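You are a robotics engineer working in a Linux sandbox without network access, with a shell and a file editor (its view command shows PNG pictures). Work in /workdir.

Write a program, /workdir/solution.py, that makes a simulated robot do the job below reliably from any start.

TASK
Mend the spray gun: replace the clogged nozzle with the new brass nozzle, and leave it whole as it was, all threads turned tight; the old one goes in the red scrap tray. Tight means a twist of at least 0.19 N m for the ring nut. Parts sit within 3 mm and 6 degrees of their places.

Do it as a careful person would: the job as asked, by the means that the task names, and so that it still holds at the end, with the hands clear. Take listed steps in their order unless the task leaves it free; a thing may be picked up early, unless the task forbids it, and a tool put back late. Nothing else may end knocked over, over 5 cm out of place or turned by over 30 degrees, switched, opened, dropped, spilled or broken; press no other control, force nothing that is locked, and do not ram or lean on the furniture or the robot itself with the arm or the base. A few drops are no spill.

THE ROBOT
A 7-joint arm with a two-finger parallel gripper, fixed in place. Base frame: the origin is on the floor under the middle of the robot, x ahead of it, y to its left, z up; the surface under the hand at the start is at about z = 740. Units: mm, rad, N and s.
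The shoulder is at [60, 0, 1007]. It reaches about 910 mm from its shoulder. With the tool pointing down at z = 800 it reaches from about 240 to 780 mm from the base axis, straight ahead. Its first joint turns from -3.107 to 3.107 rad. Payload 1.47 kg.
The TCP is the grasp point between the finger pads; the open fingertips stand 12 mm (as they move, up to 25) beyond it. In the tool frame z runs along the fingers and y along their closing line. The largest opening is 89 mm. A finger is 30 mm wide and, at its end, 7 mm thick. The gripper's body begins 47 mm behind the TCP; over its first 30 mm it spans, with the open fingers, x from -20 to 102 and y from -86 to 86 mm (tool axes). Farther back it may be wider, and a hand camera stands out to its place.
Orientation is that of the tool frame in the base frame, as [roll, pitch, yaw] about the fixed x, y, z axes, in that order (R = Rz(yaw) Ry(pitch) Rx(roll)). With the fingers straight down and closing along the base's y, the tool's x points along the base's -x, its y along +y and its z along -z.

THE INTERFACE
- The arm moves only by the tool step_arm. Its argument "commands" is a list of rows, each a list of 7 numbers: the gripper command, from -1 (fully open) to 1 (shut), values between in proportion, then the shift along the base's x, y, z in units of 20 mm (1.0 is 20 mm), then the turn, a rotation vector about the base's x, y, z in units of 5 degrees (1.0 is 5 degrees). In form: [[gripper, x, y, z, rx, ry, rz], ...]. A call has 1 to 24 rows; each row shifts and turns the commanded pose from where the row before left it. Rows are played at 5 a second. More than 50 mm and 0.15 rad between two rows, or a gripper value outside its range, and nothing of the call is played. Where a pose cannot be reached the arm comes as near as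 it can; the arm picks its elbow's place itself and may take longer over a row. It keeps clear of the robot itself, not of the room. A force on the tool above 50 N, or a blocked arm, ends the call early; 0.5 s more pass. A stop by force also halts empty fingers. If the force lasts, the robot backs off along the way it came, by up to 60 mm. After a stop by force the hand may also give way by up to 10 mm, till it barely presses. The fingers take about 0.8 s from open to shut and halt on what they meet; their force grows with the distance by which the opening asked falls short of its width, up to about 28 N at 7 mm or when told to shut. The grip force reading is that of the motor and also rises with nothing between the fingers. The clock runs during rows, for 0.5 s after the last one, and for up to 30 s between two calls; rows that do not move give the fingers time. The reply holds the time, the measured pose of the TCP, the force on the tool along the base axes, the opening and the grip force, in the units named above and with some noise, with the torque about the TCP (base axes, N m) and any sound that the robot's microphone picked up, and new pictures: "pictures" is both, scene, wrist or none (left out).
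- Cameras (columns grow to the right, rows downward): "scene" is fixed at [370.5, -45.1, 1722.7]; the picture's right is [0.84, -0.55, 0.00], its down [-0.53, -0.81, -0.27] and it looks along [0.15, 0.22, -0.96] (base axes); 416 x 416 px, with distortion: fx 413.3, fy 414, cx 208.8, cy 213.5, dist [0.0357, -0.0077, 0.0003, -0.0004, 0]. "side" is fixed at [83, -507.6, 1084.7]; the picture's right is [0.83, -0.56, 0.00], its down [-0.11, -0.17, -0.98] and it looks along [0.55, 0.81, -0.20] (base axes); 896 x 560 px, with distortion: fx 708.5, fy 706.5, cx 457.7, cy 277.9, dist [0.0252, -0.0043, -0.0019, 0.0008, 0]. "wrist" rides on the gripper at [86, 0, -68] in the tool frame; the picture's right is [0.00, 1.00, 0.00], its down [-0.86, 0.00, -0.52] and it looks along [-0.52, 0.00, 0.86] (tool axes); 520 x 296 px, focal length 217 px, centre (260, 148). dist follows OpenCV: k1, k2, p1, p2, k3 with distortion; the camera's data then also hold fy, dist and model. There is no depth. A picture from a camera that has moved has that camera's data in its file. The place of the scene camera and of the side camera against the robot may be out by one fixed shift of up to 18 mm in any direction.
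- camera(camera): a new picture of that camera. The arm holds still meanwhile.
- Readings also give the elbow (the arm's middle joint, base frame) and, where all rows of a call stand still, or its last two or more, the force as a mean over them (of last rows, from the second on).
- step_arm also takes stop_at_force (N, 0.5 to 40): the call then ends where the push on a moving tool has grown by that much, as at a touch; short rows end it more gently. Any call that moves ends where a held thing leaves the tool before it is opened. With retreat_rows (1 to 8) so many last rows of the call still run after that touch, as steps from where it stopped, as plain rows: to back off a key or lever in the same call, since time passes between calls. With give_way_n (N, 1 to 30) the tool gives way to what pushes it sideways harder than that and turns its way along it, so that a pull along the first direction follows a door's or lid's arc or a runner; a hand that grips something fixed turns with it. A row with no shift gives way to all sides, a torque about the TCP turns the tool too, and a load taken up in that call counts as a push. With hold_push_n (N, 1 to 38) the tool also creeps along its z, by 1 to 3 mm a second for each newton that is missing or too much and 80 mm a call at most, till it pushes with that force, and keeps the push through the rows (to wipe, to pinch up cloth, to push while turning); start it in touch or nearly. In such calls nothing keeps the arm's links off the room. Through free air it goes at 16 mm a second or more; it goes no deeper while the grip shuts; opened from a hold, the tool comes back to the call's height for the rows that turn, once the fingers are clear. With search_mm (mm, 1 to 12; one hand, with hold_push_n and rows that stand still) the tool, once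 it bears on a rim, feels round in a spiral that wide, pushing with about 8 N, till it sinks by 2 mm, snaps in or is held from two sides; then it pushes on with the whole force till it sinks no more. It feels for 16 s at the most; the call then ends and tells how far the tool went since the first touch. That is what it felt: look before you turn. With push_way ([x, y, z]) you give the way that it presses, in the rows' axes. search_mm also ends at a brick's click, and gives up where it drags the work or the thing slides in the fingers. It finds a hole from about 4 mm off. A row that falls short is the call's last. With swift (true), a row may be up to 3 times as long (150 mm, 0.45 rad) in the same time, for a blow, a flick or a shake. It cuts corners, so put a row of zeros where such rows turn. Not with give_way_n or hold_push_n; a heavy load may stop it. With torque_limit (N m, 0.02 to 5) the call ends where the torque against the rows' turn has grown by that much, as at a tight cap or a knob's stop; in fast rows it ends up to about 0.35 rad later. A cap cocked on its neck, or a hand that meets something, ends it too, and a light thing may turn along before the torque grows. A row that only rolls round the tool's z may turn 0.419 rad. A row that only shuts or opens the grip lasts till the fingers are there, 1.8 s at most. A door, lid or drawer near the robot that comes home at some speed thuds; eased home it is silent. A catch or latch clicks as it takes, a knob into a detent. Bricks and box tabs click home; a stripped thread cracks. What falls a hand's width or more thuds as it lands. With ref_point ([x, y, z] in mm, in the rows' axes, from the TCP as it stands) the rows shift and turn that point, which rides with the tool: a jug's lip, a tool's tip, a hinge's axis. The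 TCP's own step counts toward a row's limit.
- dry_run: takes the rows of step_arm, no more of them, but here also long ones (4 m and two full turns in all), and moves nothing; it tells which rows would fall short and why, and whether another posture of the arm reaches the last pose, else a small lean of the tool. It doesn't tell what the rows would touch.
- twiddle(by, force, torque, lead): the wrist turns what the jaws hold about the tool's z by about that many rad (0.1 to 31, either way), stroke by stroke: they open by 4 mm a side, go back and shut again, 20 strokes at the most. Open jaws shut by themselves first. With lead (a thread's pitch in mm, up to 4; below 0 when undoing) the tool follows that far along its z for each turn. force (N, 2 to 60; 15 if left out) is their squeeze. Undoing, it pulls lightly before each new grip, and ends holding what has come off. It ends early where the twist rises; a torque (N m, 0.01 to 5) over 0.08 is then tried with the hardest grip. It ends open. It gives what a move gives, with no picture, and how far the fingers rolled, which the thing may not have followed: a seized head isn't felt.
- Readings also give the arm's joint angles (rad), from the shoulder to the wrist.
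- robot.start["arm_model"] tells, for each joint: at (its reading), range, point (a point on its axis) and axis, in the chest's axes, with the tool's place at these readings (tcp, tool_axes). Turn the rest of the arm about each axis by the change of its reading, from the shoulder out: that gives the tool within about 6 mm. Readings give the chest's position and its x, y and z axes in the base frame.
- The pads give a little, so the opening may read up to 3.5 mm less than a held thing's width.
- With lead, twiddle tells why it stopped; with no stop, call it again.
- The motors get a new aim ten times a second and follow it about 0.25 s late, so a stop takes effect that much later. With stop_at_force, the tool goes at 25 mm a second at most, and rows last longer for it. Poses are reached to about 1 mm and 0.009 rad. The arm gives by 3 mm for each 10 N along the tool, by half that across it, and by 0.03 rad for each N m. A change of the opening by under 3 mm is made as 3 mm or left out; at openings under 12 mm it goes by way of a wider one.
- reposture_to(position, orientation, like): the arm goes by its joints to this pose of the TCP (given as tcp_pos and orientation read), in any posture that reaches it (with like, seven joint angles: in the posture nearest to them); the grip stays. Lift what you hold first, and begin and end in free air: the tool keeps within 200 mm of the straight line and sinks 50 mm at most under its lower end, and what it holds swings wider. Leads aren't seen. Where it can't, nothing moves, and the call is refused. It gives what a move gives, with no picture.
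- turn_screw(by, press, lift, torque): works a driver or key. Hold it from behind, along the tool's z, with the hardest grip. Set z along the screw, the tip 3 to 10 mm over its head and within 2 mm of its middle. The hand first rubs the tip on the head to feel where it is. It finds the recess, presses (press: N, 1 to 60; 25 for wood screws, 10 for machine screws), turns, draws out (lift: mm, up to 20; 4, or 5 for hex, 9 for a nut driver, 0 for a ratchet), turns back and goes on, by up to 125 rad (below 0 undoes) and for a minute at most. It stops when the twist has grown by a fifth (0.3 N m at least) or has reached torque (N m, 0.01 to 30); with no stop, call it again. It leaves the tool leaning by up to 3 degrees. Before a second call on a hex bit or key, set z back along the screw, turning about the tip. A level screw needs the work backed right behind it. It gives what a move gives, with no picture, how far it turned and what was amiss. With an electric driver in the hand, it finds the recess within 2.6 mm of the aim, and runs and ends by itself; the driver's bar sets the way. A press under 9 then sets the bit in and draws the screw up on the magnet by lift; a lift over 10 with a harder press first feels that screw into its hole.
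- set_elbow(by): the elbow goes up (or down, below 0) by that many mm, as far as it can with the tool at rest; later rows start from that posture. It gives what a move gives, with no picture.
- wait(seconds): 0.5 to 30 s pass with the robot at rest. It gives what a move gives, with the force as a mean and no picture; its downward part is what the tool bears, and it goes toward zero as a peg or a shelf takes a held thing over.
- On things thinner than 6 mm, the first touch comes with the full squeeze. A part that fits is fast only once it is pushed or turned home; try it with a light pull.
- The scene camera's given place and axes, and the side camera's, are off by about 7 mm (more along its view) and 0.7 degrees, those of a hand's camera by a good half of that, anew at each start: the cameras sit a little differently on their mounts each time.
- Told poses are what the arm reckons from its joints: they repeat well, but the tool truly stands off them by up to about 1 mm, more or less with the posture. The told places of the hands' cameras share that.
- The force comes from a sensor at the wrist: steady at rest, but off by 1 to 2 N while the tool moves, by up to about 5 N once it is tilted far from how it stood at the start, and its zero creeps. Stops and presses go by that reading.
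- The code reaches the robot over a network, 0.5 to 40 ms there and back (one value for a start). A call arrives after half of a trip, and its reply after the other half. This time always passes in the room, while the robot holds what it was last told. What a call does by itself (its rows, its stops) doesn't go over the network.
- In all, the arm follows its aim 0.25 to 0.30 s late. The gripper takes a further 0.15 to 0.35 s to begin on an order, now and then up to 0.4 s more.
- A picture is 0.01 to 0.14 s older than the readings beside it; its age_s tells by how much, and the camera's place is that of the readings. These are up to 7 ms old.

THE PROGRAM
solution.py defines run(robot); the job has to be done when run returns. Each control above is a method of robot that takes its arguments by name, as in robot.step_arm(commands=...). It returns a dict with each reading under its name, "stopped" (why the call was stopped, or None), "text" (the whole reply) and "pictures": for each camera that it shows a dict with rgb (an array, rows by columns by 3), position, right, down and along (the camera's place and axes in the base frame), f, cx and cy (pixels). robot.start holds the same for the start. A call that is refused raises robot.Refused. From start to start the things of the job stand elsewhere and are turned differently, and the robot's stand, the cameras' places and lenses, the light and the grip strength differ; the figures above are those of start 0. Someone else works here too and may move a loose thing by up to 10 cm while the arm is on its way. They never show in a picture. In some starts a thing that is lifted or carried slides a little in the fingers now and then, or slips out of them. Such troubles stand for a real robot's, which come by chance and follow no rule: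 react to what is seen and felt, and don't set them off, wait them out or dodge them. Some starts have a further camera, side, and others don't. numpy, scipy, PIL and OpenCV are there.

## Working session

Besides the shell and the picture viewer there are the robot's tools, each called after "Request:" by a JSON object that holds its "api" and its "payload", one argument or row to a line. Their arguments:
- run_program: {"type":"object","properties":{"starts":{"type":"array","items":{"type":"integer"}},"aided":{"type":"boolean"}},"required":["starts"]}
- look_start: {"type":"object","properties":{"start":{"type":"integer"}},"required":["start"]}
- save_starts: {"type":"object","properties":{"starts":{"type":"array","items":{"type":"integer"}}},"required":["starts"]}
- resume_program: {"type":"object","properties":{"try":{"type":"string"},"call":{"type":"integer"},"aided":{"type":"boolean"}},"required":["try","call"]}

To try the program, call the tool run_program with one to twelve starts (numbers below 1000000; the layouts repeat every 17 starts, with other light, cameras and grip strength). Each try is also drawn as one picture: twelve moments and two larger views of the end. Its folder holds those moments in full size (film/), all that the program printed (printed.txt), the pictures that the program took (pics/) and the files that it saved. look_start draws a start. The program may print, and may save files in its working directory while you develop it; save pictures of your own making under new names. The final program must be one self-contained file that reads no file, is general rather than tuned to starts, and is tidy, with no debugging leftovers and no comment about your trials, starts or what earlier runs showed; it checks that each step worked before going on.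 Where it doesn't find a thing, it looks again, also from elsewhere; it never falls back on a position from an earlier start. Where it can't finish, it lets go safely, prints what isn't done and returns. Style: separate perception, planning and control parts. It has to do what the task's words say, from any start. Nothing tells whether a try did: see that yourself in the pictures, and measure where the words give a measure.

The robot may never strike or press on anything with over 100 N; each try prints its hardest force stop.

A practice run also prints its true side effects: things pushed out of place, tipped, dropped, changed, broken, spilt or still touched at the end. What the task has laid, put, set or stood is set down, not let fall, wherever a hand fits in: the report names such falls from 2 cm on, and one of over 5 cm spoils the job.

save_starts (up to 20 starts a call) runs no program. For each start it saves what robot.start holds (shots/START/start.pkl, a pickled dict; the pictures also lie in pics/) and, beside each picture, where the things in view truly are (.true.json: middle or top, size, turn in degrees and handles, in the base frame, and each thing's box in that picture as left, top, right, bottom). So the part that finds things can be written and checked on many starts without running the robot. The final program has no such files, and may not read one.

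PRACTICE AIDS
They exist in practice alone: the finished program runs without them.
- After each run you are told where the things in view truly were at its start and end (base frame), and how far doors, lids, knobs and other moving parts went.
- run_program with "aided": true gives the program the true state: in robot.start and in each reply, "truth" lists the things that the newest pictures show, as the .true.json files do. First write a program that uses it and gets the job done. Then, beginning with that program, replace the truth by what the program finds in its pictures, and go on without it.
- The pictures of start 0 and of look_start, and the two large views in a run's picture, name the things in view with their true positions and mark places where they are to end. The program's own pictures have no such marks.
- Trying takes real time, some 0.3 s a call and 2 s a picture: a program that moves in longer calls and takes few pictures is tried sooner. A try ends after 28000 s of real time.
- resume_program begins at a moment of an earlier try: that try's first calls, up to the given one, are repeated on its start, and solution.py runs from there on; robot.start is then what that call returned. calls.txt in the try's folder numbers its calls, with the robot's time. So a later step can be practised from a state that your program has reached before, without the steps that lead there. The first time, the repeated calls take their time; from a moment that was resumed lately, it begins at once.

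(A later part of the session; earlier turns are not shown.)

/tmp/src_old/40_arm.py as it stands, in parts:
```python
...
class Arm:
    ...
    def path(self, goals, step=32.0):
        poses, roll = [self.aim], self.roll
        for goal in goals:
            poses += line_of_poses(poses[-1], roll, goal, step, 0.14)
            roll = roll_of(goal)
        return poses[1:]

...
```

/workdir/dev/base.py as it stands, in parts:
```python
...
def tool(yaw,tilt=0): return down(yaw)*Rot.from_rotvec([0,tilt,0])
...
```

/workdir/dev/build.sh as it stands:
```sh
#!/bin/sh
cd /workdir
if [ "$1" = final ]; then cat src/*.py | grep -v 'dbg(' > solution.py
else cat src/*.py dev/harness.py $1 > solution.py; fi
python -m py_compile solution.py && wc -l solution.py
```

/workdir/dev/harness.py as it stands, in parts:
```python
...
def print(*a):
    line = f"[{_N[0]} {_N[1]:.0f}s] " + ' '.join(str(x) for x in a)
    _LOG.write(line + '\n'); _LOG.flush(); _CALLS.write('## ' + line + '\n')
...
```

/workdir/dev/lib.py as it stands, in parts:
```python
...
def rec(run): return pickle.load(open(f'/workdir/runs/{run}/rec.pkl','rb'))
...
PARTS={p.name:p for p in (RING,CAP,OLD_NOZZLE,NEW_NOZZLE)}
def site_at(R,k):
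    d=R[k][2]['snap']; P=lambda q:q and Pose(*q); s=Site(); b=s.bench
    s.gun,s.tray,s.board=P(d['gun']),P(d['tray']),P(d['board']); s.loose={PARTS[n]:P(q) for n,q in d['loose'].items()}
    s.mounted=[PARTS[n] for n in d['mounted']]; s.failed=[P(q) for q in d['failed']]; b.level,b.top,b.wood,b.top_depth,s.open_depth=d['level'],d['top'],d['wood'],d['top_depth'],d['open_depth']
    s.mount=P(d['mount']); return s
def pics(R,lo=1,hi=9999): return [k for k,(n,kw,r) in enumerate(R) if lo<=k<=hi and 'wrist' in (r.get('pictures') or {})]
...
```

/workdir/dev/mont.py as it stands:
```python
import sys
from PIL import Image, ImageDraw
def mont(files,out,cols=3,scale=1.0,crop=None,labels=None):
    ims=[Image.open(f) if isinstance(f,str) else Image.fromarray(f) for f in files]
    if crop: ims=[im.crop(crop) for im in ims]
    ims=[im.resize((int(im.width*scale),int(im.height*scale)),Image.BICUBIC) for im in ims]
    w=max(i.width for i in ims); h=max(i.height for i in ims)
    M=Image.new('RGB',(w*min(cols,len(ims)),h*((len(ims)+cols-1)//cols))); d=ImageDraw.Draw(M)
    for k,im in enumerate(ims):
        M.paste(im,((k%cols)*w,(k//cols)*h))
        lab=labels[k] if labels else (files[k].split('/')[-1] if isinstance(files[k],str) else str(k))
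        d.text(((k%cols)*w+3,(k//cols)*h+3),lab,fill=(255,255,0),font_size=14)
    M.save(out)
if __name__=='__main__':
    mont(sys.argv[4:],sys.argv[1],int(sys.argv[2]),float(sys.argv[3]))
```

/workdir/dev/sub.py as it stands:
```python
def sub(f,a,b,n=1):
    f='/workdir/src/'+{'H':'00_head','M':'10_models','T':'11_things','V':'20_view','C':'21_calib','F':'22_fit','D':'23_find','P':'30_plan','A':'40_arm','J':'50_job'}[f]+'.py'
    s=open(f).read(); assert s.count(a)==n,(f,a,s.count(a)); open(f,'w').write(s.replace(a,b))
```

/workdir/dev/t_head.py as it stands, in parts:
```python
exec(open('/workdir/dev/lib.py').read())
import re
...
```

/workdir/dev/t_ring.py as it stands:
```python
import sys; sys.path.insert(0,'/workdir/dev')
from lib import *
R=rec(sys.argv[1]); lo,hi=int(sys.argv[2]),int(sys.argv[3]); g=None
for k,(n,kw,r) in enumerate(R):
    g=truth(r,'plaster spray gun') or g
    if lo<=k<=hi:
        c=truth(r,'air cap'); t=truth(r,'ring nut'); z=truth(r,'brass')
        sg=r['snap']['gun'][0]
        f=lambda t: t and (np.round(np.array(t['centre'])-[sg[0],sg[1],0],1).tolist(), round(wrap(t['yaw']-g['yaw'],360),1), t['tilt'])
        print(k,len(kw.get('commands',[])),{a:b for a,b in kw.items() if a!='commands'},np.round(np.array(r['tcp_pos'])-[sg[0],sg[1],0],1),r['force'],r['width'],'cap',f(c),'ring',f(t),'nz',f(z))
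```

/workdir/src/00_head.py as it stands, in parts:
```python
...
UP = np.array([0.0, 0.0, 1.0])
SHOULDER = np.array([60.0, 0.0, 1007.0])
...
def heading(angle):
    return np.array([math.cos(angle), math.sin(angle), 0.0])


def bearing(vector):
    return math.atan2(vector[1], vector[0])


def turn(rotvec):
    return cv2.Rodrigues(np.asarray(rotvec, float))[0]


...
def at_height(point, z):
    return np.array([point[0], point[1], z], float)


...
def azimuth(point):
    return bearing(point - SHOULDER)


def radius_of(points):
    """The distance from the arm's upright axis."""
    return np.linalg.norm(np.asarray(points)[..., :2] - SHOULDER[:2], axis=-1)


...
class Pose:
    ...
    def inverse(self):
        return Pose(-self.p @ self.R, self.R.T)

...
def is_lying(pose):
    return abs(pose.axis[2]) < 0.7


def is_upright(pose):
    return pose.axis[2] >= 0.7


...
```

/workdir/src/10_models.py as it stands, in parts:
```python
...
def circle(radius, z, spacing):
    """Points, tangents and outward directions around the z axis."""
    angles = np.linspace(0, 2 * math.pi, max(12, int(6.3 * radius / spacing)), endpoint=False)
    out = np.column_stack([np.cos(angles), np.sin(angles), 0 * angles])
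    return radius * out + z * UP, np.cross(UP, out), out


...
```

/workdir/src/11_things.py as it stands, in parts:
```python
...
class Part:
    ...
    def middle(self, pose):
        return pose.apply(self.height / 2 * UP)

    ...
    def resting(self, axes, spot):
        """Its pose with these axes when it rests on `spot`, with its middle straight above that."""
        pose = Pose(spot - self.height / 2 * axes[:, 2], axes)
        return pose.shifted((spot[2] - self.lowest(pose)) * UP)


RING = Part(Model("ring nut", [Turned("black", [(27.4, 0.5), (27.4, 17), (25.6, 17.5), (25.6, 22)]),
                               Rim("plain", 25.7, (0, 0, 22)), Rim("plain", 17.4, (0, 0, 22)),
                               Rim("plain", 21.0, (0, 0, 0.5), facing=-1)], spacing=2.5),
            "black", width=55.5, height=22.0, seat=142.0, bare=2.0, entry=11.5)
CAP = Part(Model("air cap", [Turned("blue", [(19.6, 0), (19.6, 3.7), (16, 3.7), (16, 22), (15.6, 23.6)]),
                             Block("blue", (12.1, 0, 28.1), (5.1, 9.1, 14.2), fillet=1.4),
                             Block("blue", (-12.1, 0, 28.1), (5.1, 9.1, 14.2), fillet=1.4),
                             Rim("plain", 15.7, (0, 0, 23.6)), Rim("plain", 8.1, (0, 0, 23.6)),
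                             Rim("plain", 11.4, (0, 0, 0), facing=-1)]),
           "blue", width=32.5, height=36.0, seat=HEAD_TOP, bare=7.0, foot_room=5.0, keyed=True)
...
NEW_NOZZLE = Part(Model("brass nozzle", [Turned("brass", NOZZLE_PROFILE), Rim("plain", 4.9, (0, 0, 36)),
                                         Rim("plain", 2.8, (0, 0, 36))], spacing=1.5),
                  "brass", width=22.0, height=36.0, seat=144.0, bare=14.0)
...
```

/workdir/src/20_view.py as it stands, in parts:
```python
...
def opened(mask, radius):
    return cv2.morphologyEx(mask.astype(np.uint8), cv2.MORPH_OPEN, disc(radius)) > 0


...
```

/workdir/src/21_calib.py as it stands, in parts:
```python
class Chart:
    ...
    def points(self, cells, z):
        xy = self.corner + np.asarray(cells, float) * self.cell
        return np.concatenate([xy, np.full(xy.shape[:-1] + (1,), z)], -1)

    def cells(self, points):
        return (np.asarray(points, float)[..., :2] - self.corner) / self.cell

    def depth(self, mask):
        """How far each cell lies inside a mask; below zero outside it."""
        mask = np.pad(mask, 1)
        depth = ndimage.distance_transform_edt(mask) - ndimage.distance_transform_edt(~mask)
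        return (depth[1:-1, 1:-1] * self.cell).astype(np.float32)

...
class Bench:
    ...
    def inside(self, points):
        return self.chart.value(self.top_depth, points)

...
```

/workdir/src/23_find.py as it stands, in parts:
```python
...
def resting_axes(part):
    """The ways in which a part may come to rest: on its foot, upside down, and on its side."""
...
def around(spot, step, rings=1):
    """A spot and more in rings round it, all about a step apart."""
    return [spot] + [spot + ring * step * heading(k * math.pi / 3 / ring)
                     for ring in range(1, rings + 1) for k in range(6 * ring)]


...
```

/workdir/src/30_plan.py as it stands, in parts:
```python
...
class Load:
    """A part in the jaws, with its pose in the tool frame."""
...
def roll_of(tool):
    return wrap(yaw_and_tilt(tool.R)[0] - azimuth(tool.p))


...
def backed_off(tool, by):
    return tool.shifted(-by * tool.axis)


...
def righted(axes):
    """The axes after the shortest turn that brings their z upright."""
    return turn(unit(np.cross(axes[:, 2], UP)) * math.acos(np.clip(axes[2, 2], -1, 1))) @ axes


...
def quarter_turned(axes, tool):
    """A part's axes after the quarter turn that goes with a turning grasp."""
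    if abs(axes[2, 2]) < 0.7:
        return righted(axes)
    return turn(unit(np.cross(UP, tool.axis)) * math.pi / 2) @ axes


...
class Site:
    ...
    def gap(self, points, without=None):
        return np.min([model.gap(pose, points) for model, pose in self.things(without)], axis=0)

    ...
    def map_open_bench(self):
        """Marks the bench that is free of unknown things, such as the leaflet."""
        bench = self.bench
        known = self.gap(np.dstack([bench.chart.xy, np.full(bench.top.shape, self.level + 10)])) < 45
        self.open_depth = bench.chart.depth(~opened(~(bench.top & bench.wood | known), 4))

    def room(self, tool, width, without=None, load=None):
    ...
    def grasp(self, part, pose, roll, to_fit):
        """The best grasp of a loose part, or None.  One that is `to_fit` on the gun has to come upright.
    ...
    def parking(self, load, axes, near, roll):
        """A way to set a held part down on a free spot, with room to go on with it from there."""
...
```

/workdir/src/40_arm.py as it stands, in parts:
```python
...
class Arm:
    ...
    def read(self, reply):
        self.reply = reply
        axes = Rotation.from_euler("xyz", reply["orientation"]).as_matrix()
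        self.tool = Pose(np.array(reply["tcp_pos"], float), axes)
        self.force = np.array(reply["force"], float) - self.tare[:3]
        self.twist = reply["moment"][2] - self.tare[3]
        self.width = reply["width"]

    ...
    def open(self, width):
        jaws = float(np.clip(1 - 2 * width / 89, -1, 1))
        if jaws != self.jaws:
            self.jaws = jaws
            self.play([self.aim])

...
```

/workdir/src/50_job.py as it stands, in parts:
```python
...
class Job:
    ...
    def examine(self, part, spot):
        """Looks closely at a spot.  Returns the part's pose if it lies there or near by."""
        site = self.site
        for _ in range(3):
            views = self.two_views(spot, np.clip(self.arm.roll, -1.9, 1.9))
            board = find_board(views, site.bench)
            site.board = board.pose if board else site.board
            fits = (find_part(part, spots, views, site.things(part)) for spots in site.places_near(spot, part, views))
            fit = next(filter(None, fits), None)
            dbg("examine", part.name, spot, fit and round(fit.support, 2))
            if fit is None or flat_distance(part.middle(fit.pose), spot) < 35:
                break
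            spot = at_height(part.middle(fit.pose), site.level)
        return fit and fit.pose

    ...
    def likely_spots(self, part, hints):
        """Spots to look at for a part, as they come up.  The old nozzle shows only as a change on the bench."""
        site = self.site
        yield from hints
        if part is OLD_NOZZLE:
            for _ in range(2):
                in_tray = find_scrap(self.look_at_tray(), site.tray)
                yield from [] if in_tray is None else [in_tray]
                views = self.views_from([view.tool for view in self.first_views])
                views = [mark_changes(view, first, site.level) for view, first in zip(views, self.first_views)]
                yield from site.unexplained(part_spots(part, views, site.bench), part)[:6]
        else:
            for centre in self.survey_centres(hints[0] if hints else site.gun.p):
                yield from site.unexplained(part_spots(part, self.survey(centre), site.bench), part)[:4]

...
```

View /workdir/runs/025_start64/film.png

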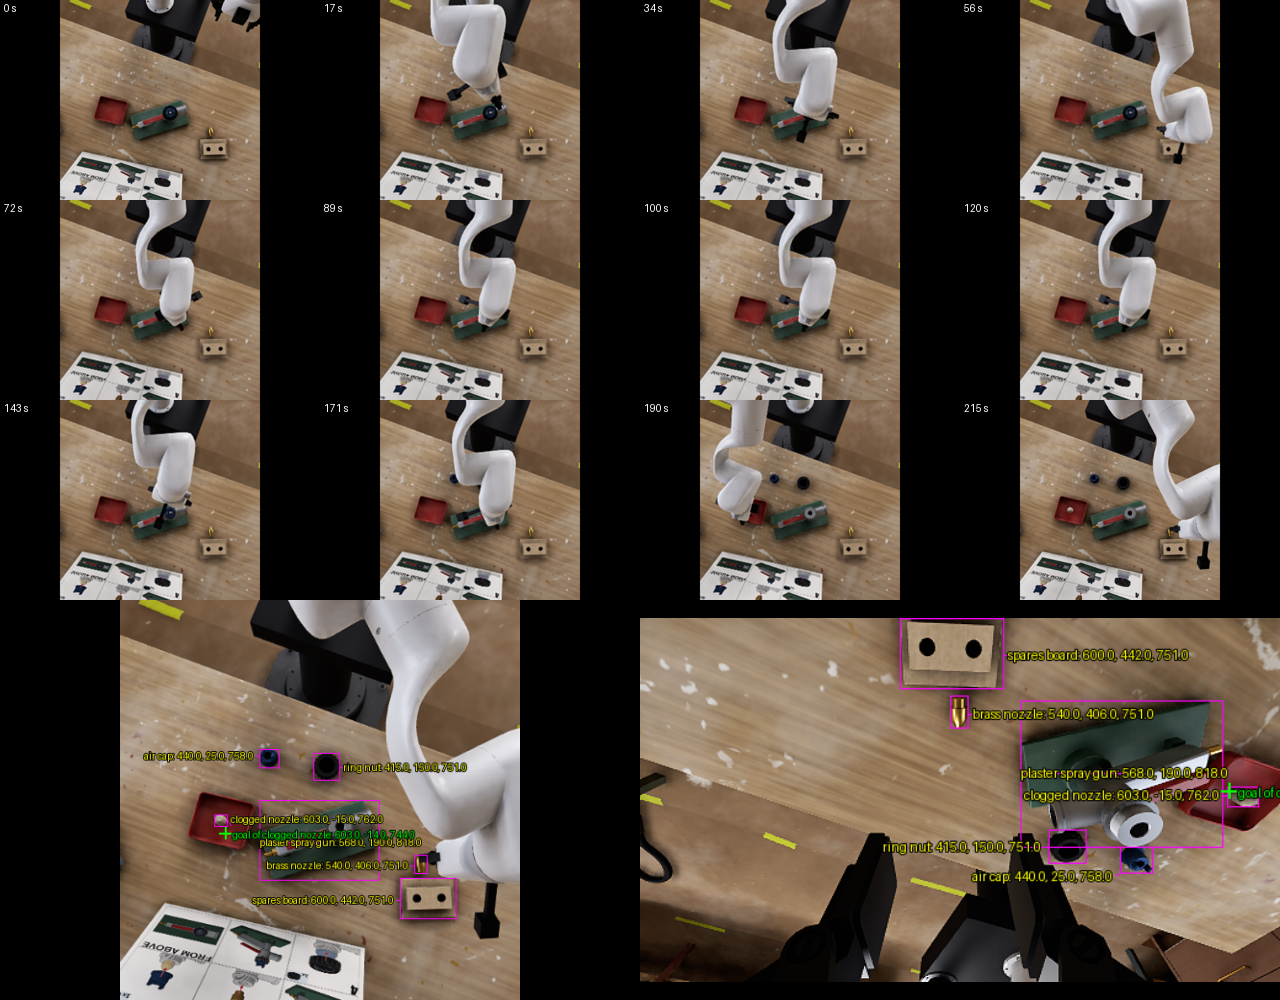

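```bash
cd /workdir && sed -n '/^class Chart/,$p' src/21_calib.py
```

```text
class Chart:
    """A square grid on a level plane, on which pictures are laid out flat."""

    def __init__(self, centre, span, cell):
        self.cell, self.count = cell, int(span / cell)
        self.corner = np.array(centre[:2], float) - span / 2
        steps = np.arange(self.count) * cell
        self.xy = np.stack(np.meshgrid(self.corner[0] + steps, self.corner[1] + steps), -1)

    def points(self, cells, z):
        xy = self.corner + np.asarray(cells, float) * self.cell
        return np.concatenate([xy, np.full(xy.shape[:-1] + (1,), z)], -1)

    def cells(self, points):
        return (np.asarray(points, float)[..., :2] - self.corner) / self.cell

    def depth(self, mask):
        """How far each cell lies inside a mask; below zero outside it."""
        mask = np.pad(mask, 1)
        depth = ndimage.distance_transform_edt(mask) - ndimage.distance_transform_edt(~mask)
        return (depth[1:-1, 1:-1] * self.cell).astype(np.float32)

    def value(self, layer, points):
        return sample(layer, np.clip(self.cells(points), 0, self.count - 1))

    def lay_out(self, view, images, z):
        pixels = view.project(np.dstack([self.xy, np.full(self.xy.shape[:2], z)])).astype(np.float32)
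        return [cv2.remap(np.asarray(image, np.float32), pixels, None, cv2.INTER_LINEAR) for image in images]


def bench_mask(view):
    """Pixels of bare wood, with the paint spots on it."""
    return ~opened(view.colours.wood < 0.5, 4) & ~opened(view.colours.black > 0.5, 2)


def grain_matches(views, chart, level, reach):
    """Spots of the bench top seen twice: rows of view, view, pixel, pixel."""
    half, flats = 13, []
    for view in views:
        grain, bench = chart.lay_out(view, [view.colours.log[..., 1:].mean(-1), bench_mask(view)], level)
        grain = cv2.GaussianBlur(grain, (0, 0), 0.8) - cv2.GaussianBlur(grain, (0, 0), 5)
        near = np.linalg.norm(chart.xy - view.camera.p[:2], axis=-1) < 1.3 * (view.camera.p[2] - level)
        usable = cv2.erode(((bench > 0.9) & near).astype(np.uint8), np.ones((2 * half + 5,) * 2, np.uint8))
        usable = np.pad(usable[40:-40, 40:-40], 40)
        spots = cv2.goodFeaturesToTrack(grain, 250, 0.005, 14, mask=usable, blockSize=9)
        flats.append((grain, usable, [] if spots is None else spots.reshape(-1, 2).astype(int)))
    rows = []
    for i, j in itertools.permutations(range(len(views)), 2):
        for x, y in [spot for spot in flats[i][2] if flats[j][1][spot[1], spot[0]]][:40]:
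            patch = flats[i][0][y - half:y + half + 1, x - half:x + half + 1]
            area = flats[j][0][y - half - reach:y + half + reach + 1, x - half - reach:x + half + reach + 1]
            likeness = cv2.matchTemplate(area, patch, cv2.TM_CCOEFF_NORMED)
            _, best, _, (u, v) = cv2.minMaxLoc(likeness)
            if best < 0.75 or min(u, v) == 0 or max(u, v) == 2 * reach:
                continue
            peak = likeness[v - 1:v + 2, u - 1:u + 2]
            slope = np.array([peak[1, 2] - peak[1, 0], peak[2, 1] - peak[0, 1]]) / 2
            mixed = (peak[2, 2] + peak[0, 0] - peak[0, 2] - peak[2, 0]) / 4
            curve = np.array([[peak[1, 2] + peak[1, 0] - 2 * best, mixed],
                              [mixed, peak[2, 1] + peak[0, 1] - 2 * best]])
            if np.linalg.eigvalsh(curve)[1] > -0.02:
                continue
            found = np.array([x + u - reach, y + v - reach]) - np.linalg.solve(curve, slope)
            rows.append([i, j, *views[i].project(chart.points([x, y], level)),
                         *views[j].project(chart.points(found, level))])
    return np.array(rows).reshape(-1, 6)


def calibrate(views, centre, level):
    """The hand camera's mount and the bench's height that make all pictures agree on the bench top.

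    Also returns points that were found to lie on the bench.
    """
    chart = Chart(centre, 1200, 1.25)
    spread = np.array([5.0, 5.0, 5.0, 0.01, 0.01, 0.01, 15.0])
    state = np.zeros(7)

    def apply(x):
        mount = Pose(x[:3], turn(x[3:6]))
        for view in views:
            view.remount(mount)
        return mount, level + x[6]

    def both_ends(x, rows):
        z = apply(x)[1]
        ends = np.zeros((2, len(rows), 3))
        for k, view in enumerate(views):
            for side in (0, 1):
                mine = rows[:, side] == k
                ends[side, mine] = view.on_level(rows[mine, 2 + 2 * side:4 + 2 * side], z)
        return ends

    def misfit(x, rows):
        first, second = both_ends(x, rows)
        return np.concatenate([(first - second)[:, :2].ravel(), 0.3 * x / spread])

    for reach, softness in ((20, 2.0), (5, 0.5)):
        rows = grain_matches(views, chart, apply(state)[1], reach)
        if len(rows) < 40:
            raise Trouble("too little of the bench top is in view")
        state = optimize.least_squares(misfit, state, args=(rows,), x_scale=spread,
                                       loss="cauchy", f_scale=softness).x
    first, second = both_ends(state, rows)
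    agree = np.linalg.norm(first - second, axis=1) < 1.2
    if agree.sum() < 40 or agree.mean() < 0.5:
        raise Trouble("the pictures of the bench top don't agree")
    return *apply(state), first[agree]


class Bench:
    """The bench top: its height, the part of it that has been seen, and the bare wood on that."""

    def __init__(self):
        self.level = BENCH_GUESS
        self.chart = Chart(SHOULDER + (330, 0, 0), 1600, 5.0)
        self.proven = np.zeros((0, 3))
        self.top = self.wood = np.zeros((self.chart.count,) * 2, bool)
        self.top_depth = None

    def extend(self, views, points):
        """Takes in more pictures, and points that lie on the bench."""
        self.proven = np.vstack([self.proven, points])
        hull = cv2.convexHull(self.chart.cells(self.proven).round().astype(np.int32))
        self.top = cv2.fillConvexPoly(np.zeros(self.top.shape, np.uint8), hull, 1) > 0
        self.top_depth = self.chart.depth(self.top)
        layers = np.array([self.chart.lay_out(view, [bench_mask(view) & view.clear, view.clear], self.level)
                           for view in views]).sum(0)
        self.wood = self.wood | (layers[0] > 0.55 * np.maximum(layers[1], 1))

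    def inside(self, points):
        return self.chart.value(self.top_depth, points)

    def keep(self, places, margin):
        """The places that are on the bench or within `margin` of it, brought down to its level."""
        return [Pose(at_height(place.p, self.level), place.R) for place in places if self.inside(place.p) > -margin]
```

View /tmp/m.png

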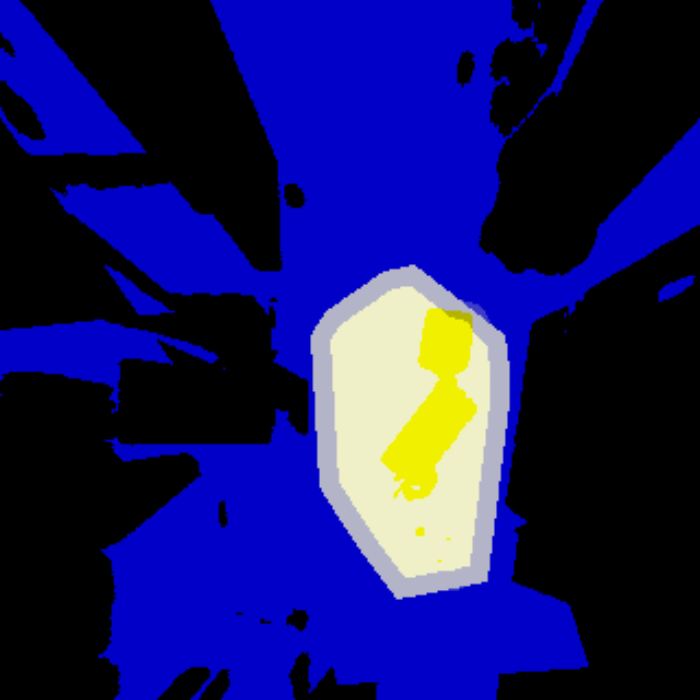

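```bash
cd /workdir && cat dev/t_bench2.py; sed -n 1,60p dev/t_bench.py; grep -n "def opened" -A6 src/*.py; grep -n "def circle" -A6 src/*.py
```

```text
from lib import *
import lib
from multiprocessing import Pool
def head(kc):
    k,c=kc; s,V=case(c); s.gun=Pose(c['spot'],turn(0*UP)@s.gun.R); out=[]
    on={n for n,t in c['all'].items() if t and t['centre'][2]>850}
    for name,part in PARTS.items():
        s.mounted=[PARTS[n] for n in on if n!=name]; s.loose={}
        if name in on and name!=k[3]: continue
        f=find_on_head(part,s.gun,V,s.things(part))
        out.append((k[:2],name,name in on,f and (f.support,f.seen,np.linalg.norm(part.middle(f.pose)-c['all'][name]['centre']-[0,0,s.level-740]),math.degrees(f.pose.lean)),tuple(sorted(n[:4] for n in on)),
                    max(float(np.abs((q:=sample(v.colours.log, v.project(s.gun.apply(circle(14.5, HEAD_TOP, 1.2)[0]))))-np.roll(q,3,axis=0)).max()) for v in V)))
    return out
if __name__=='__main__':
    C=cases('head'); keys=[k for i,k in enumerate(C) if i%4==0 or k[3][:4]=='clog' or C[k]['truth']['centre'][2]<850]
    out=[r for o in Pool(2).map(head,[(k,C[k]) for k in keys],2) for r in o]
    for name in PARTS:
        P=[r for r in out if r[1]==name and r[2]]; N=[r for r in out if r[1]==name and not r[2]]
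        print(name,'there',len(P),'missed',[r[0] for r in P if not r[3] or r[3][2]>3],'min sup/seen',np.min([r[3][:2] for r in P if r[3]],0),'| absent',len(N),'false',[(r[0],np.array(r[3]),r[4]) for r in N if r[3]])
    print('bare',max(r[5] for r in out if not r[4]),'not',min(r[5] for r in out if r[4]))
from lib import *
import lib
from multiprocessing import Pool
lib.FOUND=0.0
def one(kc):
    k,c=kc; s,V=case(c); part=PARTS[k[3]]; spot=c['spot']; t=c['truth']
    if part is OLD_NOZZLE: spots=around(spot,12)+[spot+24*heading(a) for a in np.arange(12)*math.pi/6]
    else: spots=s.unexplained(part_spots(part,V,s.bench),part)[:3]
    spots=[at_height(n,z) for n in spots if flat_distance(n,spot)<200 for z in {s.level,s.support(n)}]
    t0=time.process_time(); f=find_part(part,spots,V,s.things(part))
    if not f: return k,0,999,0,t['tilt'],flat_distance(spot,t['centre']),t['centre'][2],0,0
    return k,f.support,np.linalg.norm(part.middle(f.pose)-[0,0,s.level-740]-t['centre']),math.degrees(f.pose.lean),t['tilt'],flat_distance(spot,t['centre']),t['centre'][2],f.seen,time.process_time()-t0
if __name__=='__main__':
    C=cases('examine'); C={k:c for k,c in C.items() if len(sys.argv)<2 or any(k[0].startswith(a) for a in sys.argv[1:])}
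    out=Pool(2).map(one,C.items(),4); pickle.dump(out,open('bench.pkl','wb'))
    for name in PARTS:
        o=[r for r in out if r[0][3]==name]
        good=[r for r in o if r[2]<3 and abs(r[3]-r[4])<8]; bad=[r for r in o if r not in good]
        print(name,len(o),'good',len(good),np.sort([r[1] for r in good])[:8],'err',np.percentile([r[2] for r in good],[50,95]) if good else '','cpu',max((r[8] for r in o),default=0))
        for r in sorted(bad,key=lambda r:-r[1]):
            if r[1]>0.33 or (r[5]<25 and r[6]<800): print('   ',r[0][:2],'sup %.2f err %.0f lean %.0f/%.0f d %.0f z %.0f seen %.2f'%r[1:8])
src/20_view.py:69:def opened(mask, radius):
src/20_view.py-70-    return cv2.morphologyEx(mask.astype(np.uint8), cv2.MORPH_OPEN, disc(radius)) > 0
src/20_view.py-71-
src/20_view.py-72-
src/20_view.py-73-def grown(mask, radius):
src/20_view.py-74-    return cv2.dilate(mask.astype(np.uint8), disc(radius)) > 0
src/20_view.py-75-
src/10_models.py:5:def circle(radius, z, spacing):
src/10_models.py-6-    """Points, tangents and outward directions around the z axis."""
src/10_models.py-7-    angles = np.linspace(0, 2 * math.pi, max(12, int(6.3 * radius / spacing)), endpoint=False)
src/10_models.py-8-    out = np.column_stack([np.cos(angles), np.sin(angles), 0 * angles])
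src/10_models.py-9-    return radius * out + z * UP, np.cross(UP, out), out
src/10_models.py-10-
src/10_models.py-11-
```

```bash
cd /workdir && cat > dev/t_plan.py <<'E'
# simulates the pick/park loop of the planner on recorded sites with a part put down at random
import sys; sys.path.insert(0,'/workdir/dev')
from lib import *
import lib, collections
from multiprocessing import Pool
def sites():
    f='/workdir/dev/sites.pkl'; S=pickle.load(open(f,'rb')) if os.path.exists(f) else {}
    for d in sorted(glob.glob('/workdir/runs/0[2-9]*_start*')):
        run=os.path.basename(d)
        if run in S or not os.path.exists(d+'/rec.pkl'): continue
        S[run]=None
        for n,kw,r in rec(run)[1:]:
            sn=r.get('snap')
            if sn and not sn['mounted'] and not sn['load'] and {'ring nut','air cap','brass nozzle'}<=set(sn['loose']): S[run]={'snap':sn}; break
    pickle.dump(S,open(f,'wb')); return {k:v for k,v in S.items() if v}
def play(s,part,pose):
    steps=[]; roll=0.0
    for _ in range(6):
        s.loose[part]=pose
        g=s.grasp(part,pose,roll,True)
        if g is None: return steps+['NO ROOM']
        steps.append(g.kind[0])
        if g.kind=='axial': return steps
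        del s.loose[part]
        load=Load(part,g.tool.inverse()*pose,g)
        axes=quarter_turned(pose.R,g.tool) if g.kind=='turning' else righted(pose.R) if is_upright(pose) else pose.R
        p=backed_off(g.tool,50).p
        try: way=s.parking(load,axes,p-80*heading(azimuth(p)),roll_of(g.tool))
        except Trouble: return steps+['NO SPOT']
        pose=way.tool*load.pose; roll=roll_of(way.tool)
        pose=part.resting(pose.R if not is_lying(pose) or part is not CAP else pose.R,at_height(part.middle(pose),s.level))
    return steps+['LOOP']
def one(job):
    run,c,seed=job; rng=np.random.default_rng(seed); out=[]
    for k in range(int(sys.argv[1])):
        s=site_at([(0,0,c)],0); s.map_open_bench(); s.failed=[]
        part=[NEW_NOZZLE,NEW_NOZZLE,CAP,RING][k%4]; pose=s.loose.pop(part)
        if k or not is_lying(pose):
            while True:
                spot=at_height((part.middle(pose) if k%8<2 else s.gun.p)+rng.normal(0,60 if k%8<2 else 130,3),s.level)
                if s.gap(spot[None]+10*UP)[0]>part.width/2+8 and s.bench.inside(spot)>0 and 300<radius_of(spot)<720: break
            A=resting_axes(part); A=[a for a in A if a[2,2]<0.7]
            if part is RING: A=[a for a in A if a[2,2]<-0.7]*6+A
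            pose=part.resting(turn(rng.uniform(0,6.3)*UP)@A[rng.integers(len(A))],spot)
        t=time.process_time(); st=play(s,part,pose); out.append((run,part.name,' '.join(st),part.middle(pose).round(),round(math.degrees(bearing(pose.axis))),round(pose.lean,1),time.process_time()-t))
    return out
if __name__=='__main__':
    S=sites(); print(len(S))
    out=[r for o in Pool(2).map(one,[(k,v,i) for i,(k,v) in enumerate(S.items())],1) for r in o]
    for n in PARTS: print(n,collections.Counter(r[2] for r in out if r[1]==n).most_common())
    print('cpu',np.percentile([r[-1] for r in out],[50,90,100]))
    for r in [r for r in out if not r[2].endswith('a')][:25]: print(r[:-1])
E
time python3 dev/t_plan.py 8
```

```text
35
ring nut [('m t a', 30), ('t t a', 25), ('t a', 10), ('m t t a', 4), ('t NO SPOT', 1)]
air cap [('m t a', 51), ('t a', 12), ('t t a', 3), ('t NO SPOT', 2), ('NO ROOM', 2)]
clogged nozzle []
brass nozzle [('m t a', 105), ('t a', 30), ('NO ROOM', 3), ('m NO SPOT', 2)]
cpu [1.5  2.83 6.72]
('020_start33', 'air cap', 't NO SPOT', array([538., 349., 758.]), -13, 3.1)
('021_start47', 'brass nozzle', 'm NO SPOT', array([539., 409., 751.]), -154, 1.6)
('021_start47', 'brass nozzle', 'NO ROOM', array([591., 277., 752.]), -79, 1.6)
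('021_start50', 'ring nut', 't NO SPOT', array([452., 333., 751.]), -146, 3.1)
('024_start52', 'air cap', 'NO ROOM', array([ 515., -552.,  757.]), 173, 1.8)
('024_start58', 'brass nozzle', 'NO ROOM', array([650., 279., 751.]), 120, 1.6)
('024_start62', 'air cap', 'NO ROOM', array([611., -43., 756.]), -132, 1.8)
('025_start64', 'brass nozzle', 'm NO SPOT', array([538., 406., 751.]), -156, 1.6)
('025_start67', 'air cap', 't NO SPOT', array([687.,  66., 757.]), -133, 3.1)
('025_start67', 'brass nozzle', 'NO ROOM', array([644., 156., 750.]), -166, 1.6)
real	4m32.241s
user	8m48.241s
sys	0m2.300s
```

```bash
cd /workdir && cat > /tmp/ed.py <<'E'
exec(open('/workdir/dev/sub.py').read())
sub('C','''    def value(self, layer, points):
''','''    def hull(self, points):
        """The mask of the cells between these points."""
        corners = cv2.convexHull(self.cells(points).round().astype(np.int32))
        return cv2.fillConvexPoly(np.zeros((self.count,) * 2, np.uint8), corners, 1) > 0

    def value(self, layer, points):
''')
sub('C','''        hull = cv2.convexHull(self.chart.cells(self.proven).round().astype(np.int32))
        self.top = cv2.fillConvexPoly(np.zeros(self.top.shape, np.uint8), hull, 1) > 0
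''','''        self.top = self.chart.hull(self.proven)
''')
sub('P','''        """Marks the bench that is free of unknown things, such as the leaflet."""
        bench = self.bench
        known = self.gap(np.dstack([bench.chart.xy, np.full(bench.top.shape, self.level + 10)])) < 45
        self.open_depth = bench.chart.depth(~opened(~(bench.top & bench.wood | known), 4))
''','''        """Marks where there are no unknown things, such as the leaflet: on the bench, and from there to the robot."""
        bench, chart = self.bench, self.bench.chart
        known = self.gap(np.dstack([chart.xy, np.full(bench.top.shape, self.level + 10)])) < 45
        before = chart.hull(np.vstack([bench.proven, around(SHOULDER, 200)]))
        free = before & (bench.wood | ~bench.top & (radius_of(chart.xy) < 350))
        self.open_depth = chart.depth(~opened(~(free | known), 4))
''')
E
python3 /tmp/ed.py
python3 - <<'E'
s=open('/workdir/dev/lib.py').read()
s=s.replace("    s.mount=P(d['mount']); return s","    b.proven=b.chart.points(np.argwhere(b.top)[:,::-1],b.level); s.mount=P(d['mount']); return s")
open('/workdir/dev/lib.py','w').write(s)
E
cat > /tmp/a.py <<'E'
import sys; sys.path.insert(0,'/workdir/dev')
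from lib import *
S={k:v for k,v in pickle.load(open('/workdir/dev/sites.pkl','rb')).items() if v}; ims=[]
for k in list(S)[-24:]:
    s=site_at([(0,0,S[k])],0); s.map_open_bench()
    im=np.dstack([s.bench.top*200,(s.open_depth>0)*200,s.bench.wood*100]).astype(np.uint8)
    cv2.circle(im,tuple(s.bench.chart.cells(SHOULDER).astype(int).tolist()),4,(255,255,255),-1)
    ims.append(np.pad(im[20:300,40:280],((1,1),(1,1),(0,0)),constant_values=255))
cv2.imwrite('/tmp/m.png',np.vstack([np.hstack(ims[i:i+6]) for i in range(0,24,6)])[...,::-1])
E
python3 /tmp/a.py
```

```text
(no output)
```

View /tmp/m.png

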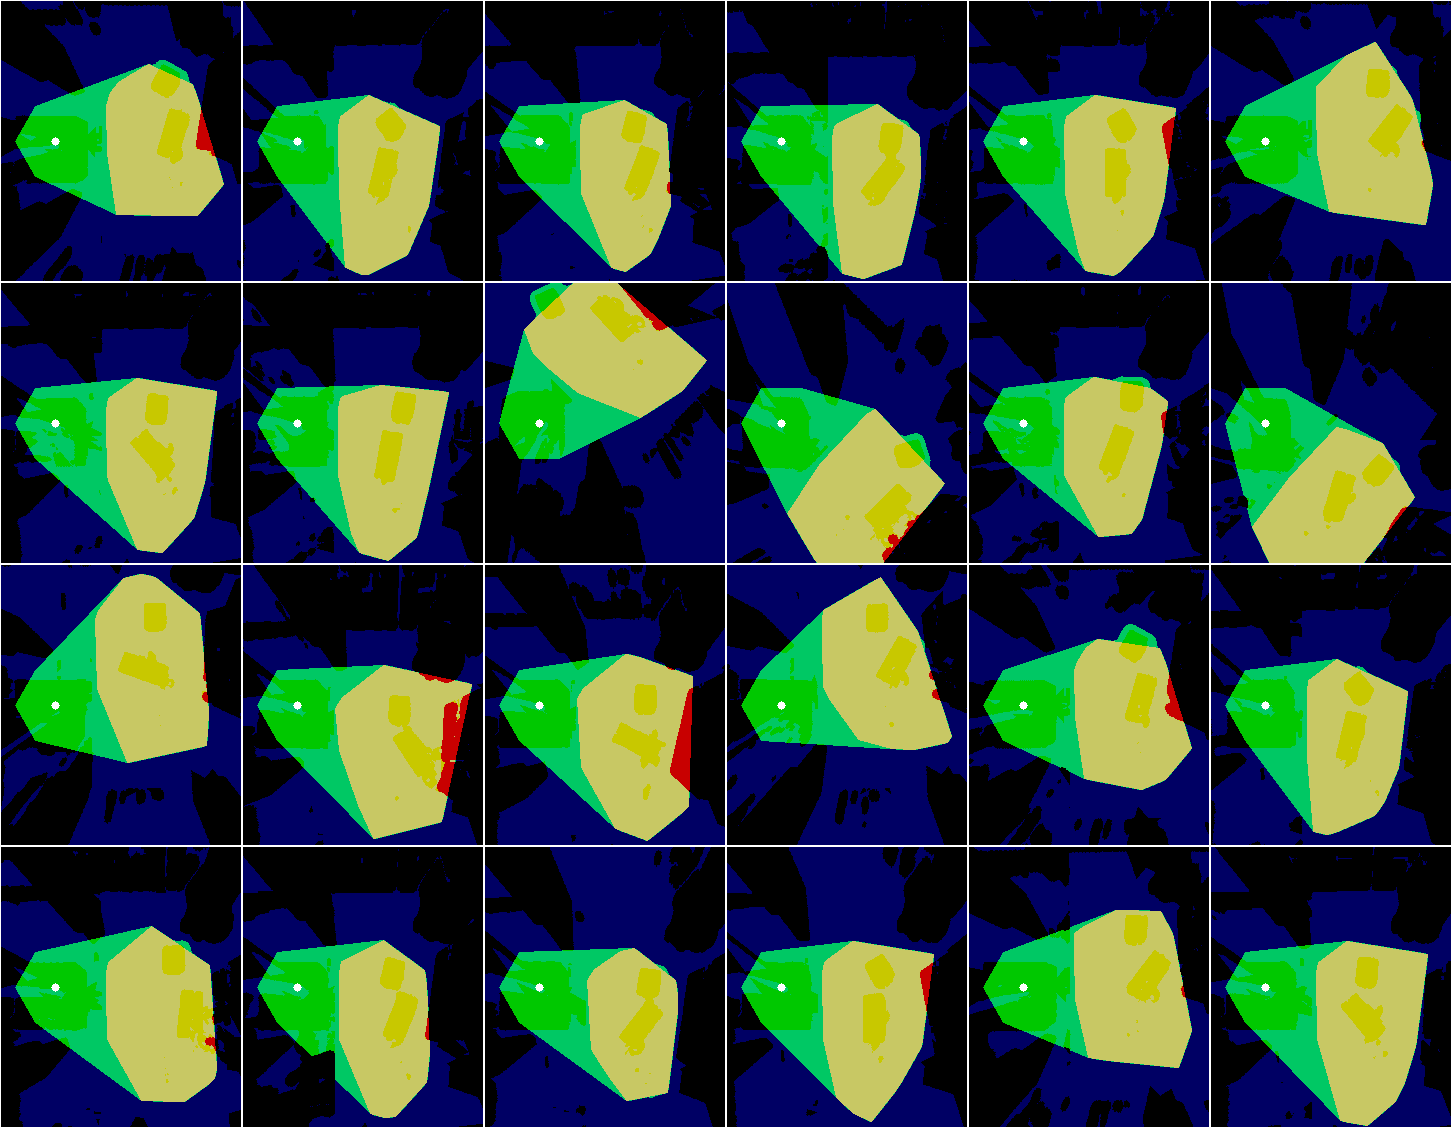

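```bash
cd /workdir && time python3 dev/t_plan.py 12
```

```text
35
ring nut [('m t a', 41), ('t t a', 39), ('t a', 17), ('m t t a', 8)]
air cap [('m t a', 67), ('t a', 22), ('t t a', 13), ('NO ROOM', 3)]
clogged nozzle []
brass nozzle [('m t a', 147), ('t a', 60), ('NO ROOM', 3)]
cpu [1.16 1.43 2.14]
('020_start35', 'air cap', 'NO ROOM', array([ 422., -387.,  756.]), 95, 1.8)
('021_start47', 'brass nozzle', 'NO ROOM', array([591., 277., 752.]), -79, 1.6)
('024_start52', 'air cap', 'NO ROOM', array([ 515., -552.,  757.]), 173, 1.8)
('024_start58', 'brass nozzle', 'NO ROOM', array([650., 279., 751.]), 120, 1.6)
('024_start62', 'air cap', 'NO ROOM', array([611., -43., 756.]), -132, 1.8)
('025_start67', 'brass nozzle', 'NO ROOM', array([644., 156., 750.]), -166, 1.6)
real	4m41.100s
user	9m0.602s
sys	0m2.630s
```

```bash
cd /workdir && for s in 65 66 67; do echo == $s; grep -E "TWIST|head air|hold ring|set on ring|search|again|sit right" runs/025_start$s/log.txt | cut -c1-170; done; python3 dev/t_ring.py 025_start65 258 275 | cut -c1-220
```

```text
== 65
[127 250s] head air cap [519.2 196.1 740. ] (array([0.4, 0.2, 0.2]), 0.1, 6.5, 0.49)
[127 250s] TWISTED 0.12
[137 277s] hold ring nut [-0.2 -0.  23.1] (array([-0.6, -0.7, 23.5]), 0.0, 0.38)
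[139 282s] set on ring nut True [-0.4 -0.2 -0.7] [-0.2  0.4  0.9]
[140 283s] hold ring nut [-0.6 -0.7 23.5] (array([-1.2, -0.3, 24.4]), 0.0, 0.32)
[183 363s] head air cap [519.1 196.1 740. ] (array([ 0.3, -0.1,  0.1]), 0.7, 4.7, 0.52)
[183 363s] the head isn't whole and tight; taking the ring nut off again
[231 456s] head air cap [519.3 196.1 740. ] (array([-0.1,  0. , -0.1]), 0.4, 5.5, 0.51)
[231 456s] the air cap doesn't sit right; putting that right
[249 498s] head air cap [519.3 196.1 740. ] (array([ 0.1, -1. ,  0.2]), 0.6, -1.2, 0.53)
[259 526s] hold ring nut [-0.5  0.  23.8] (array([-0.6, -0.7, 23.8]), 0.0, 0.38)
[262 532s] set on ring nut True [0.3 0.2 7.4] [ 0.1 -0.1  0.4]
[263 538s] search [-1.9 -1.3  6.5] [2.1 1.2 1. ] stopped in row 2: it sank and bears again, or is held from two sides; the commanded pose is now the measured one
[264 539s] hold ring nut [-0.6 -0.7 23.8] (array([-0.1, -0.8, 22.5]), 0.0, 0.28)
[266 541s] set on ring nut True [-1.8 -0.9  7.3] [0.8 0.4 1.1]
[267 554s] search [-0.8  0.2 -0.1] [1.4 0.  1.3] stopped in row 2: it sank and bears again, or is held from two sides; the commanded pose is now the measured one
[268 555s] hold ring nut [-0.1 -0.8 22.5] (array([-1.1, -0.8, 23.8]), 0.0, 0.35)
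[315 638s] head air cap [519.4 196.1 740. ] (array([-0.7,  0.4, -0.2]), 0.6, 12.6, 0.53)
[315 638s] the head isn't whole and tight; taking the ring nut off again
[363 734s] head air cap [519.2 196.1 740. ] (array([-0.6,  0.5,  0.1]), 0.3, 12.4, 0.51)
[363 734s] the air cap doesn't sit right; putting that right
[380 773s] head air cap [519.3 196.2 740. ] (array([ 0.2, -0.5, -0.2]), 0.6, 1.3, 0.53)
[390 800s] hold ring nut [ 0.2 -0.  24.3] (array([-0.5, -0.7, 24.6]), 0.0, 0.39)
[392 806s] set on ring nut True [-0.  -0.2 -1.4] [0.3 0.1 1. ]
[393 806s] hold ring nut [-0.5 -0.7 24.6] (array([-0.8, -0.9, 24.6]), 0.0, 0.33)
[443 889s] head air cap [519.4 196.1 740. ] (array([ 0.1, -0.7, -0.2]), 0.1, 0.1, 0.52)
== 66
[113 229s] search [-1.5  0.7 -1.3] [0.2 0.5 1.2] stopped in row 2: it sank and bears again, or is held from two sides; the commanded pose is now the measured one
[136 274s] head air cap [658.1 -27.6 740.6] (array([ 0.3, -0.9, -0.2]), 0.7, 7.3, 0.53)
[136 274s] TWISTED 0.12
[145 300s] hold ring nut [ 0.8  0.1 24.5] (array([ 1.1,  0. , 23.6]), 0.0, 0.35)
[147 305s] set on ring nut True [-0.4 -0.1 -0.3] [-0.4 -0.3  0.8]
[148 306s] hold ring nut [ 1.1  0.  23.6] (array([ 0.6,  0.1, 24.7]), 0.0, 0.32)
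[191 383s] head air cap [658.2 -27.5 740.6] (array([ 0.9, -0.4, -0. ]), 1.8, 8.1, 0.5)
[191 383s] the head isn't whole and tight; taking the ring nut off again
[241 486s] head air cap [657.9 -27.6 740.6] (array([ 0.1, -0.3, -0.4]), 0.8, 8.0, 0.53)
[241 486s] the air cap doesn't sit right; putting that right
[258 525s] head air cap [658.  -27.6 740.6] (array([ 0.5, -0.3, -0.3]), 1.1, 0.9, 0.52)
[267 550s] hold ring nut [-0.6 -0.  24. ] (array([-0.5, -0.2, 24. ]), 0.0, 0.37)
[269 556s] set on ring nut True [-0.4 -0.5 -1.1] [-0.2 -0.4  0.2]
[270 557s] hold ring nut [-0.5 -0.2 24. ] (array([-0.7,  0. , 24.2]), 0.0, 0.3)
[318 637s] head air cap [658.  -27.5 740.6] (array([ 1.1, -0.4,  0.3]), 1.9, 1.3, 0.51)
== 67
[107 210s] search [-0.7 -0.5 -1.4] [-0.4 -0.2  1.1] stopped in row 2: it sank and bears again, or is held from two sides; the commanded pose is now the measured one
[130 254s] head air cap [573.8 181.1 739.8] (array([ 0.4, -0.4, -0.4]), 0.5, 8.2, 0.53)
[130 254s] TWISTED 0.12
[140 282s] hold ring nut [-0.3 -0.1 24.1] (array([-1.9, -0.3, 23.7]), 0.0, 0.45)
[143 289s] set on ring nut True [-0.1 -0.2 -0.9] [-0.4 -0.3  0.8]
[144 290s] hold ring nut [-1.9 -0.3 23.7] (array([-2.2,  0. , 24.3]), 0.0, 0.33)
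[188 367s] head air cap [573.6 181.  739.8] (array([ 0.6, -0.3, -0.2]), 0.4, 6.7, 0.49)
[188 367s] the head isn't whole and tight; taking the ring nut off again
[238 462s] head air cap [573.6 181.  739.8] (array([ 0.1, -0.4, -0.3]), 0.6, 8.3, 0.53)
[238 462s] the air cap doesn't sit right; putting that right
[255 501s] head air cap [573.5 181.1 739.8] (array([ 0.8,  0.3, -0.3]), 0.8, 0.1, 0.53)
[275 547s] hold ring nut [-0.1  0.2 23.9] (array([-0.2,  0.1, 23.2]), 0.0, 0.42)
[277 554s] set on ring nut True [-0.4 -0.2 -0.6] [0.3 0.2 0.7]
[278 554s] hold ring nut [-0.2  0.1 23.2] (array([-0.9,  0. , 24.2]), 0.0, 0.32)
[321 630s] head air cap [573.7 181.  739.8] (array([0.8, 0.1, 0.1]), 0.7, -0.1, 0.48)
258 5 {} [  0.3   0.2 972.1] [0.2, 0.3, -0.3] 55.3 cap ([-0.3, -0.1, 914.0], 1.0, 0) ring ([-0.3, 0.9, 960.0], 12.0, 0) nz None
259 1 {'pictures': 'wrist'} [  0.1  -0.  971.7] [-0.2, 0.3, -0.5] 55.3 cap ([-0.3, -0.1, 914.0], 1.0, 0) ring ([-0.3, -0.1, 959.0], 12.0, 0) nz None
260 1 {} [ -0.3   1.1 971.5] [0.1, 0.3, -0.4] 55.3 cap ([-0.4, -0.4, 914.0], 1.0, 0) ring ([-0.4, 1.6, 959.0], 12.0, 0) nz None
261 20 {'stop_at_force': 3.0} [  0.    0.9 924.8] [0.3, 0.3, -0.7] 55.3 cap ([0.6, 0.6, 914.0], 1.0, 0) ring ([-0.4, 1.6, 912.0], 13.0, 2) nz None
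262 5 {'stop_at_force': 3.0} [  0.3   1.1 924.7] [-0.1, 0.2, -0.1] 55.3 cap ([0.6, 0.6, 914.0], 1.0, 0) ring ([-0.4, 1.6, 912.0], 13.0, 2) nz None
263 2 {'hold_push_n': 5, 'search_mm': 6, 'push_way': [0, 0, -1]} [ -1.9  -0.4 923.8] [1.9, 1.5, 0.5] 54.7 cap ([-1.4, -0.4, 914.0], 5.0, 1) ring ([-2.4, -0.4, 912.0], 14.0, 6) nz None
264 1 {'pictures': 'wrist'} [ -1.8  -0.5 923.9] [1.8, 1.4, -0.2] 54.7 cap ([-1.4, -0.4, 914.0], 5.0, 1) ring ([-2.4, -0.4, 912.0], 14.0, 6) nz None
265 5 {'stop_at_force': 3.0} [ -1.3  -0.3 923.3] [0.6, 0.8, 0.4] 54.7 cap ([-1.4, -0.4, 914.0], 5.0, 0) ring ([-1.4, -0.4, 911.0], 14.0, 6) nz None
266 5 {'stop_at_force': 3.0} [ -1.3  -0.2 923.3] [0.6, 0.7, 0.6] 54.7 cap ([-1.4, -0.4, 914.0], 5.0, 0) ring ([-1.4, -0.4, 911.0], 14.0, 6) nz None
267 2 {'hold_push_n': 5, 'search_mm': 6, 'push_way': [0, 0, -1]} [ -0.3   0.9 915.9] [1.2, 0.3, 0.8] 54.3 cap ([-0.4, 1.6, 914.0], 14.0, 0) ring ([-0.4, 0.6, 904.0], 15.0, 0) nz None
268 1 {'pictures': 'wrist'} [ -0.3   0.9 915.9] [0.8, 0.3, 0.4] 54.3 cap ([-0.4, 1.6, 914.0], 14.0, 0) ring ([-0.4, 0.6, 904.0], 15.0, 0) nz None
269 1 {} [ -0.4   0.8 915.8] [0.2, 0.3, -0.1] 65.5 cap ([-0.4, 1.6, 914.0], 14.0, 0) ring ([-0.4, 0.6, 904.0], 15.0, 0) nz None
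270 1 {} [ -0.3   0.8 915.9] [0.1, 0.2, -0.1] 65.5 cap ([-0.4, 1.6, 914.0], 14.0, 0) ring ([-0.4, 0.6, 904.0], 15.0, 0) nz None
271 1 {} [ -0.3   0.8 916. ] [0.2, 0.1, 0.1] 54.7 cap ([-0.4, 1.6, 914.0], 14.0, 0) ring ([-0.4, 0.6, 904.0], 15.0, 0) nz None
272 14 {'torque_limit': 0.12} [ -0.3   0.4 914.2] [-0.2, -2.8, -0.2] 54.7 cap ([-0.4, 1.6, 914.0], 14.0, 0) ring ([-0.4, 0.6, 902.0], 146.0, 0) nz None
273 1 {} [ -0.3   0.4 914.2] [0.0, -0.9, -0.1] 54.7 cap ([-0.4, 1.6, 914.0], 14.0, 0) ring ([-0.4, 0.6, 902.0], 146.0, 0) nz None
274 1 {} [ -0.3   0.5 914.3] [0.0, 0.1, -0.2] 65.5 cap ([-0.4, 1.6, 914.0], 14.0, 0) ring ([-0.4, 0.6, 902.0], 146.0, 0) nz None
275 10 {} [ -0.6   0.8 913.9] [0.2, -0.3, 0.4] 65.5 cap ([-0.4, 1.6, 914.0], 14.0, 0) ring ([-0.4, 0.6, 902.0], 146.0, 0) nz None
```

```bash
cd /workdir && cat > /tmp/ed.py <<'E'
exec(open('/workdir/dev/sub.py').read())
sub('J','''        for _ in range(2):
            if not (self.whole and self.tight):''','''        for _ in range(3):
            if not (self.whole and self.tight):''')
E
python3 /tmp/ed.py; dev/build.sh dev/x_drop3.py
```

```text
2082 solution.py
```

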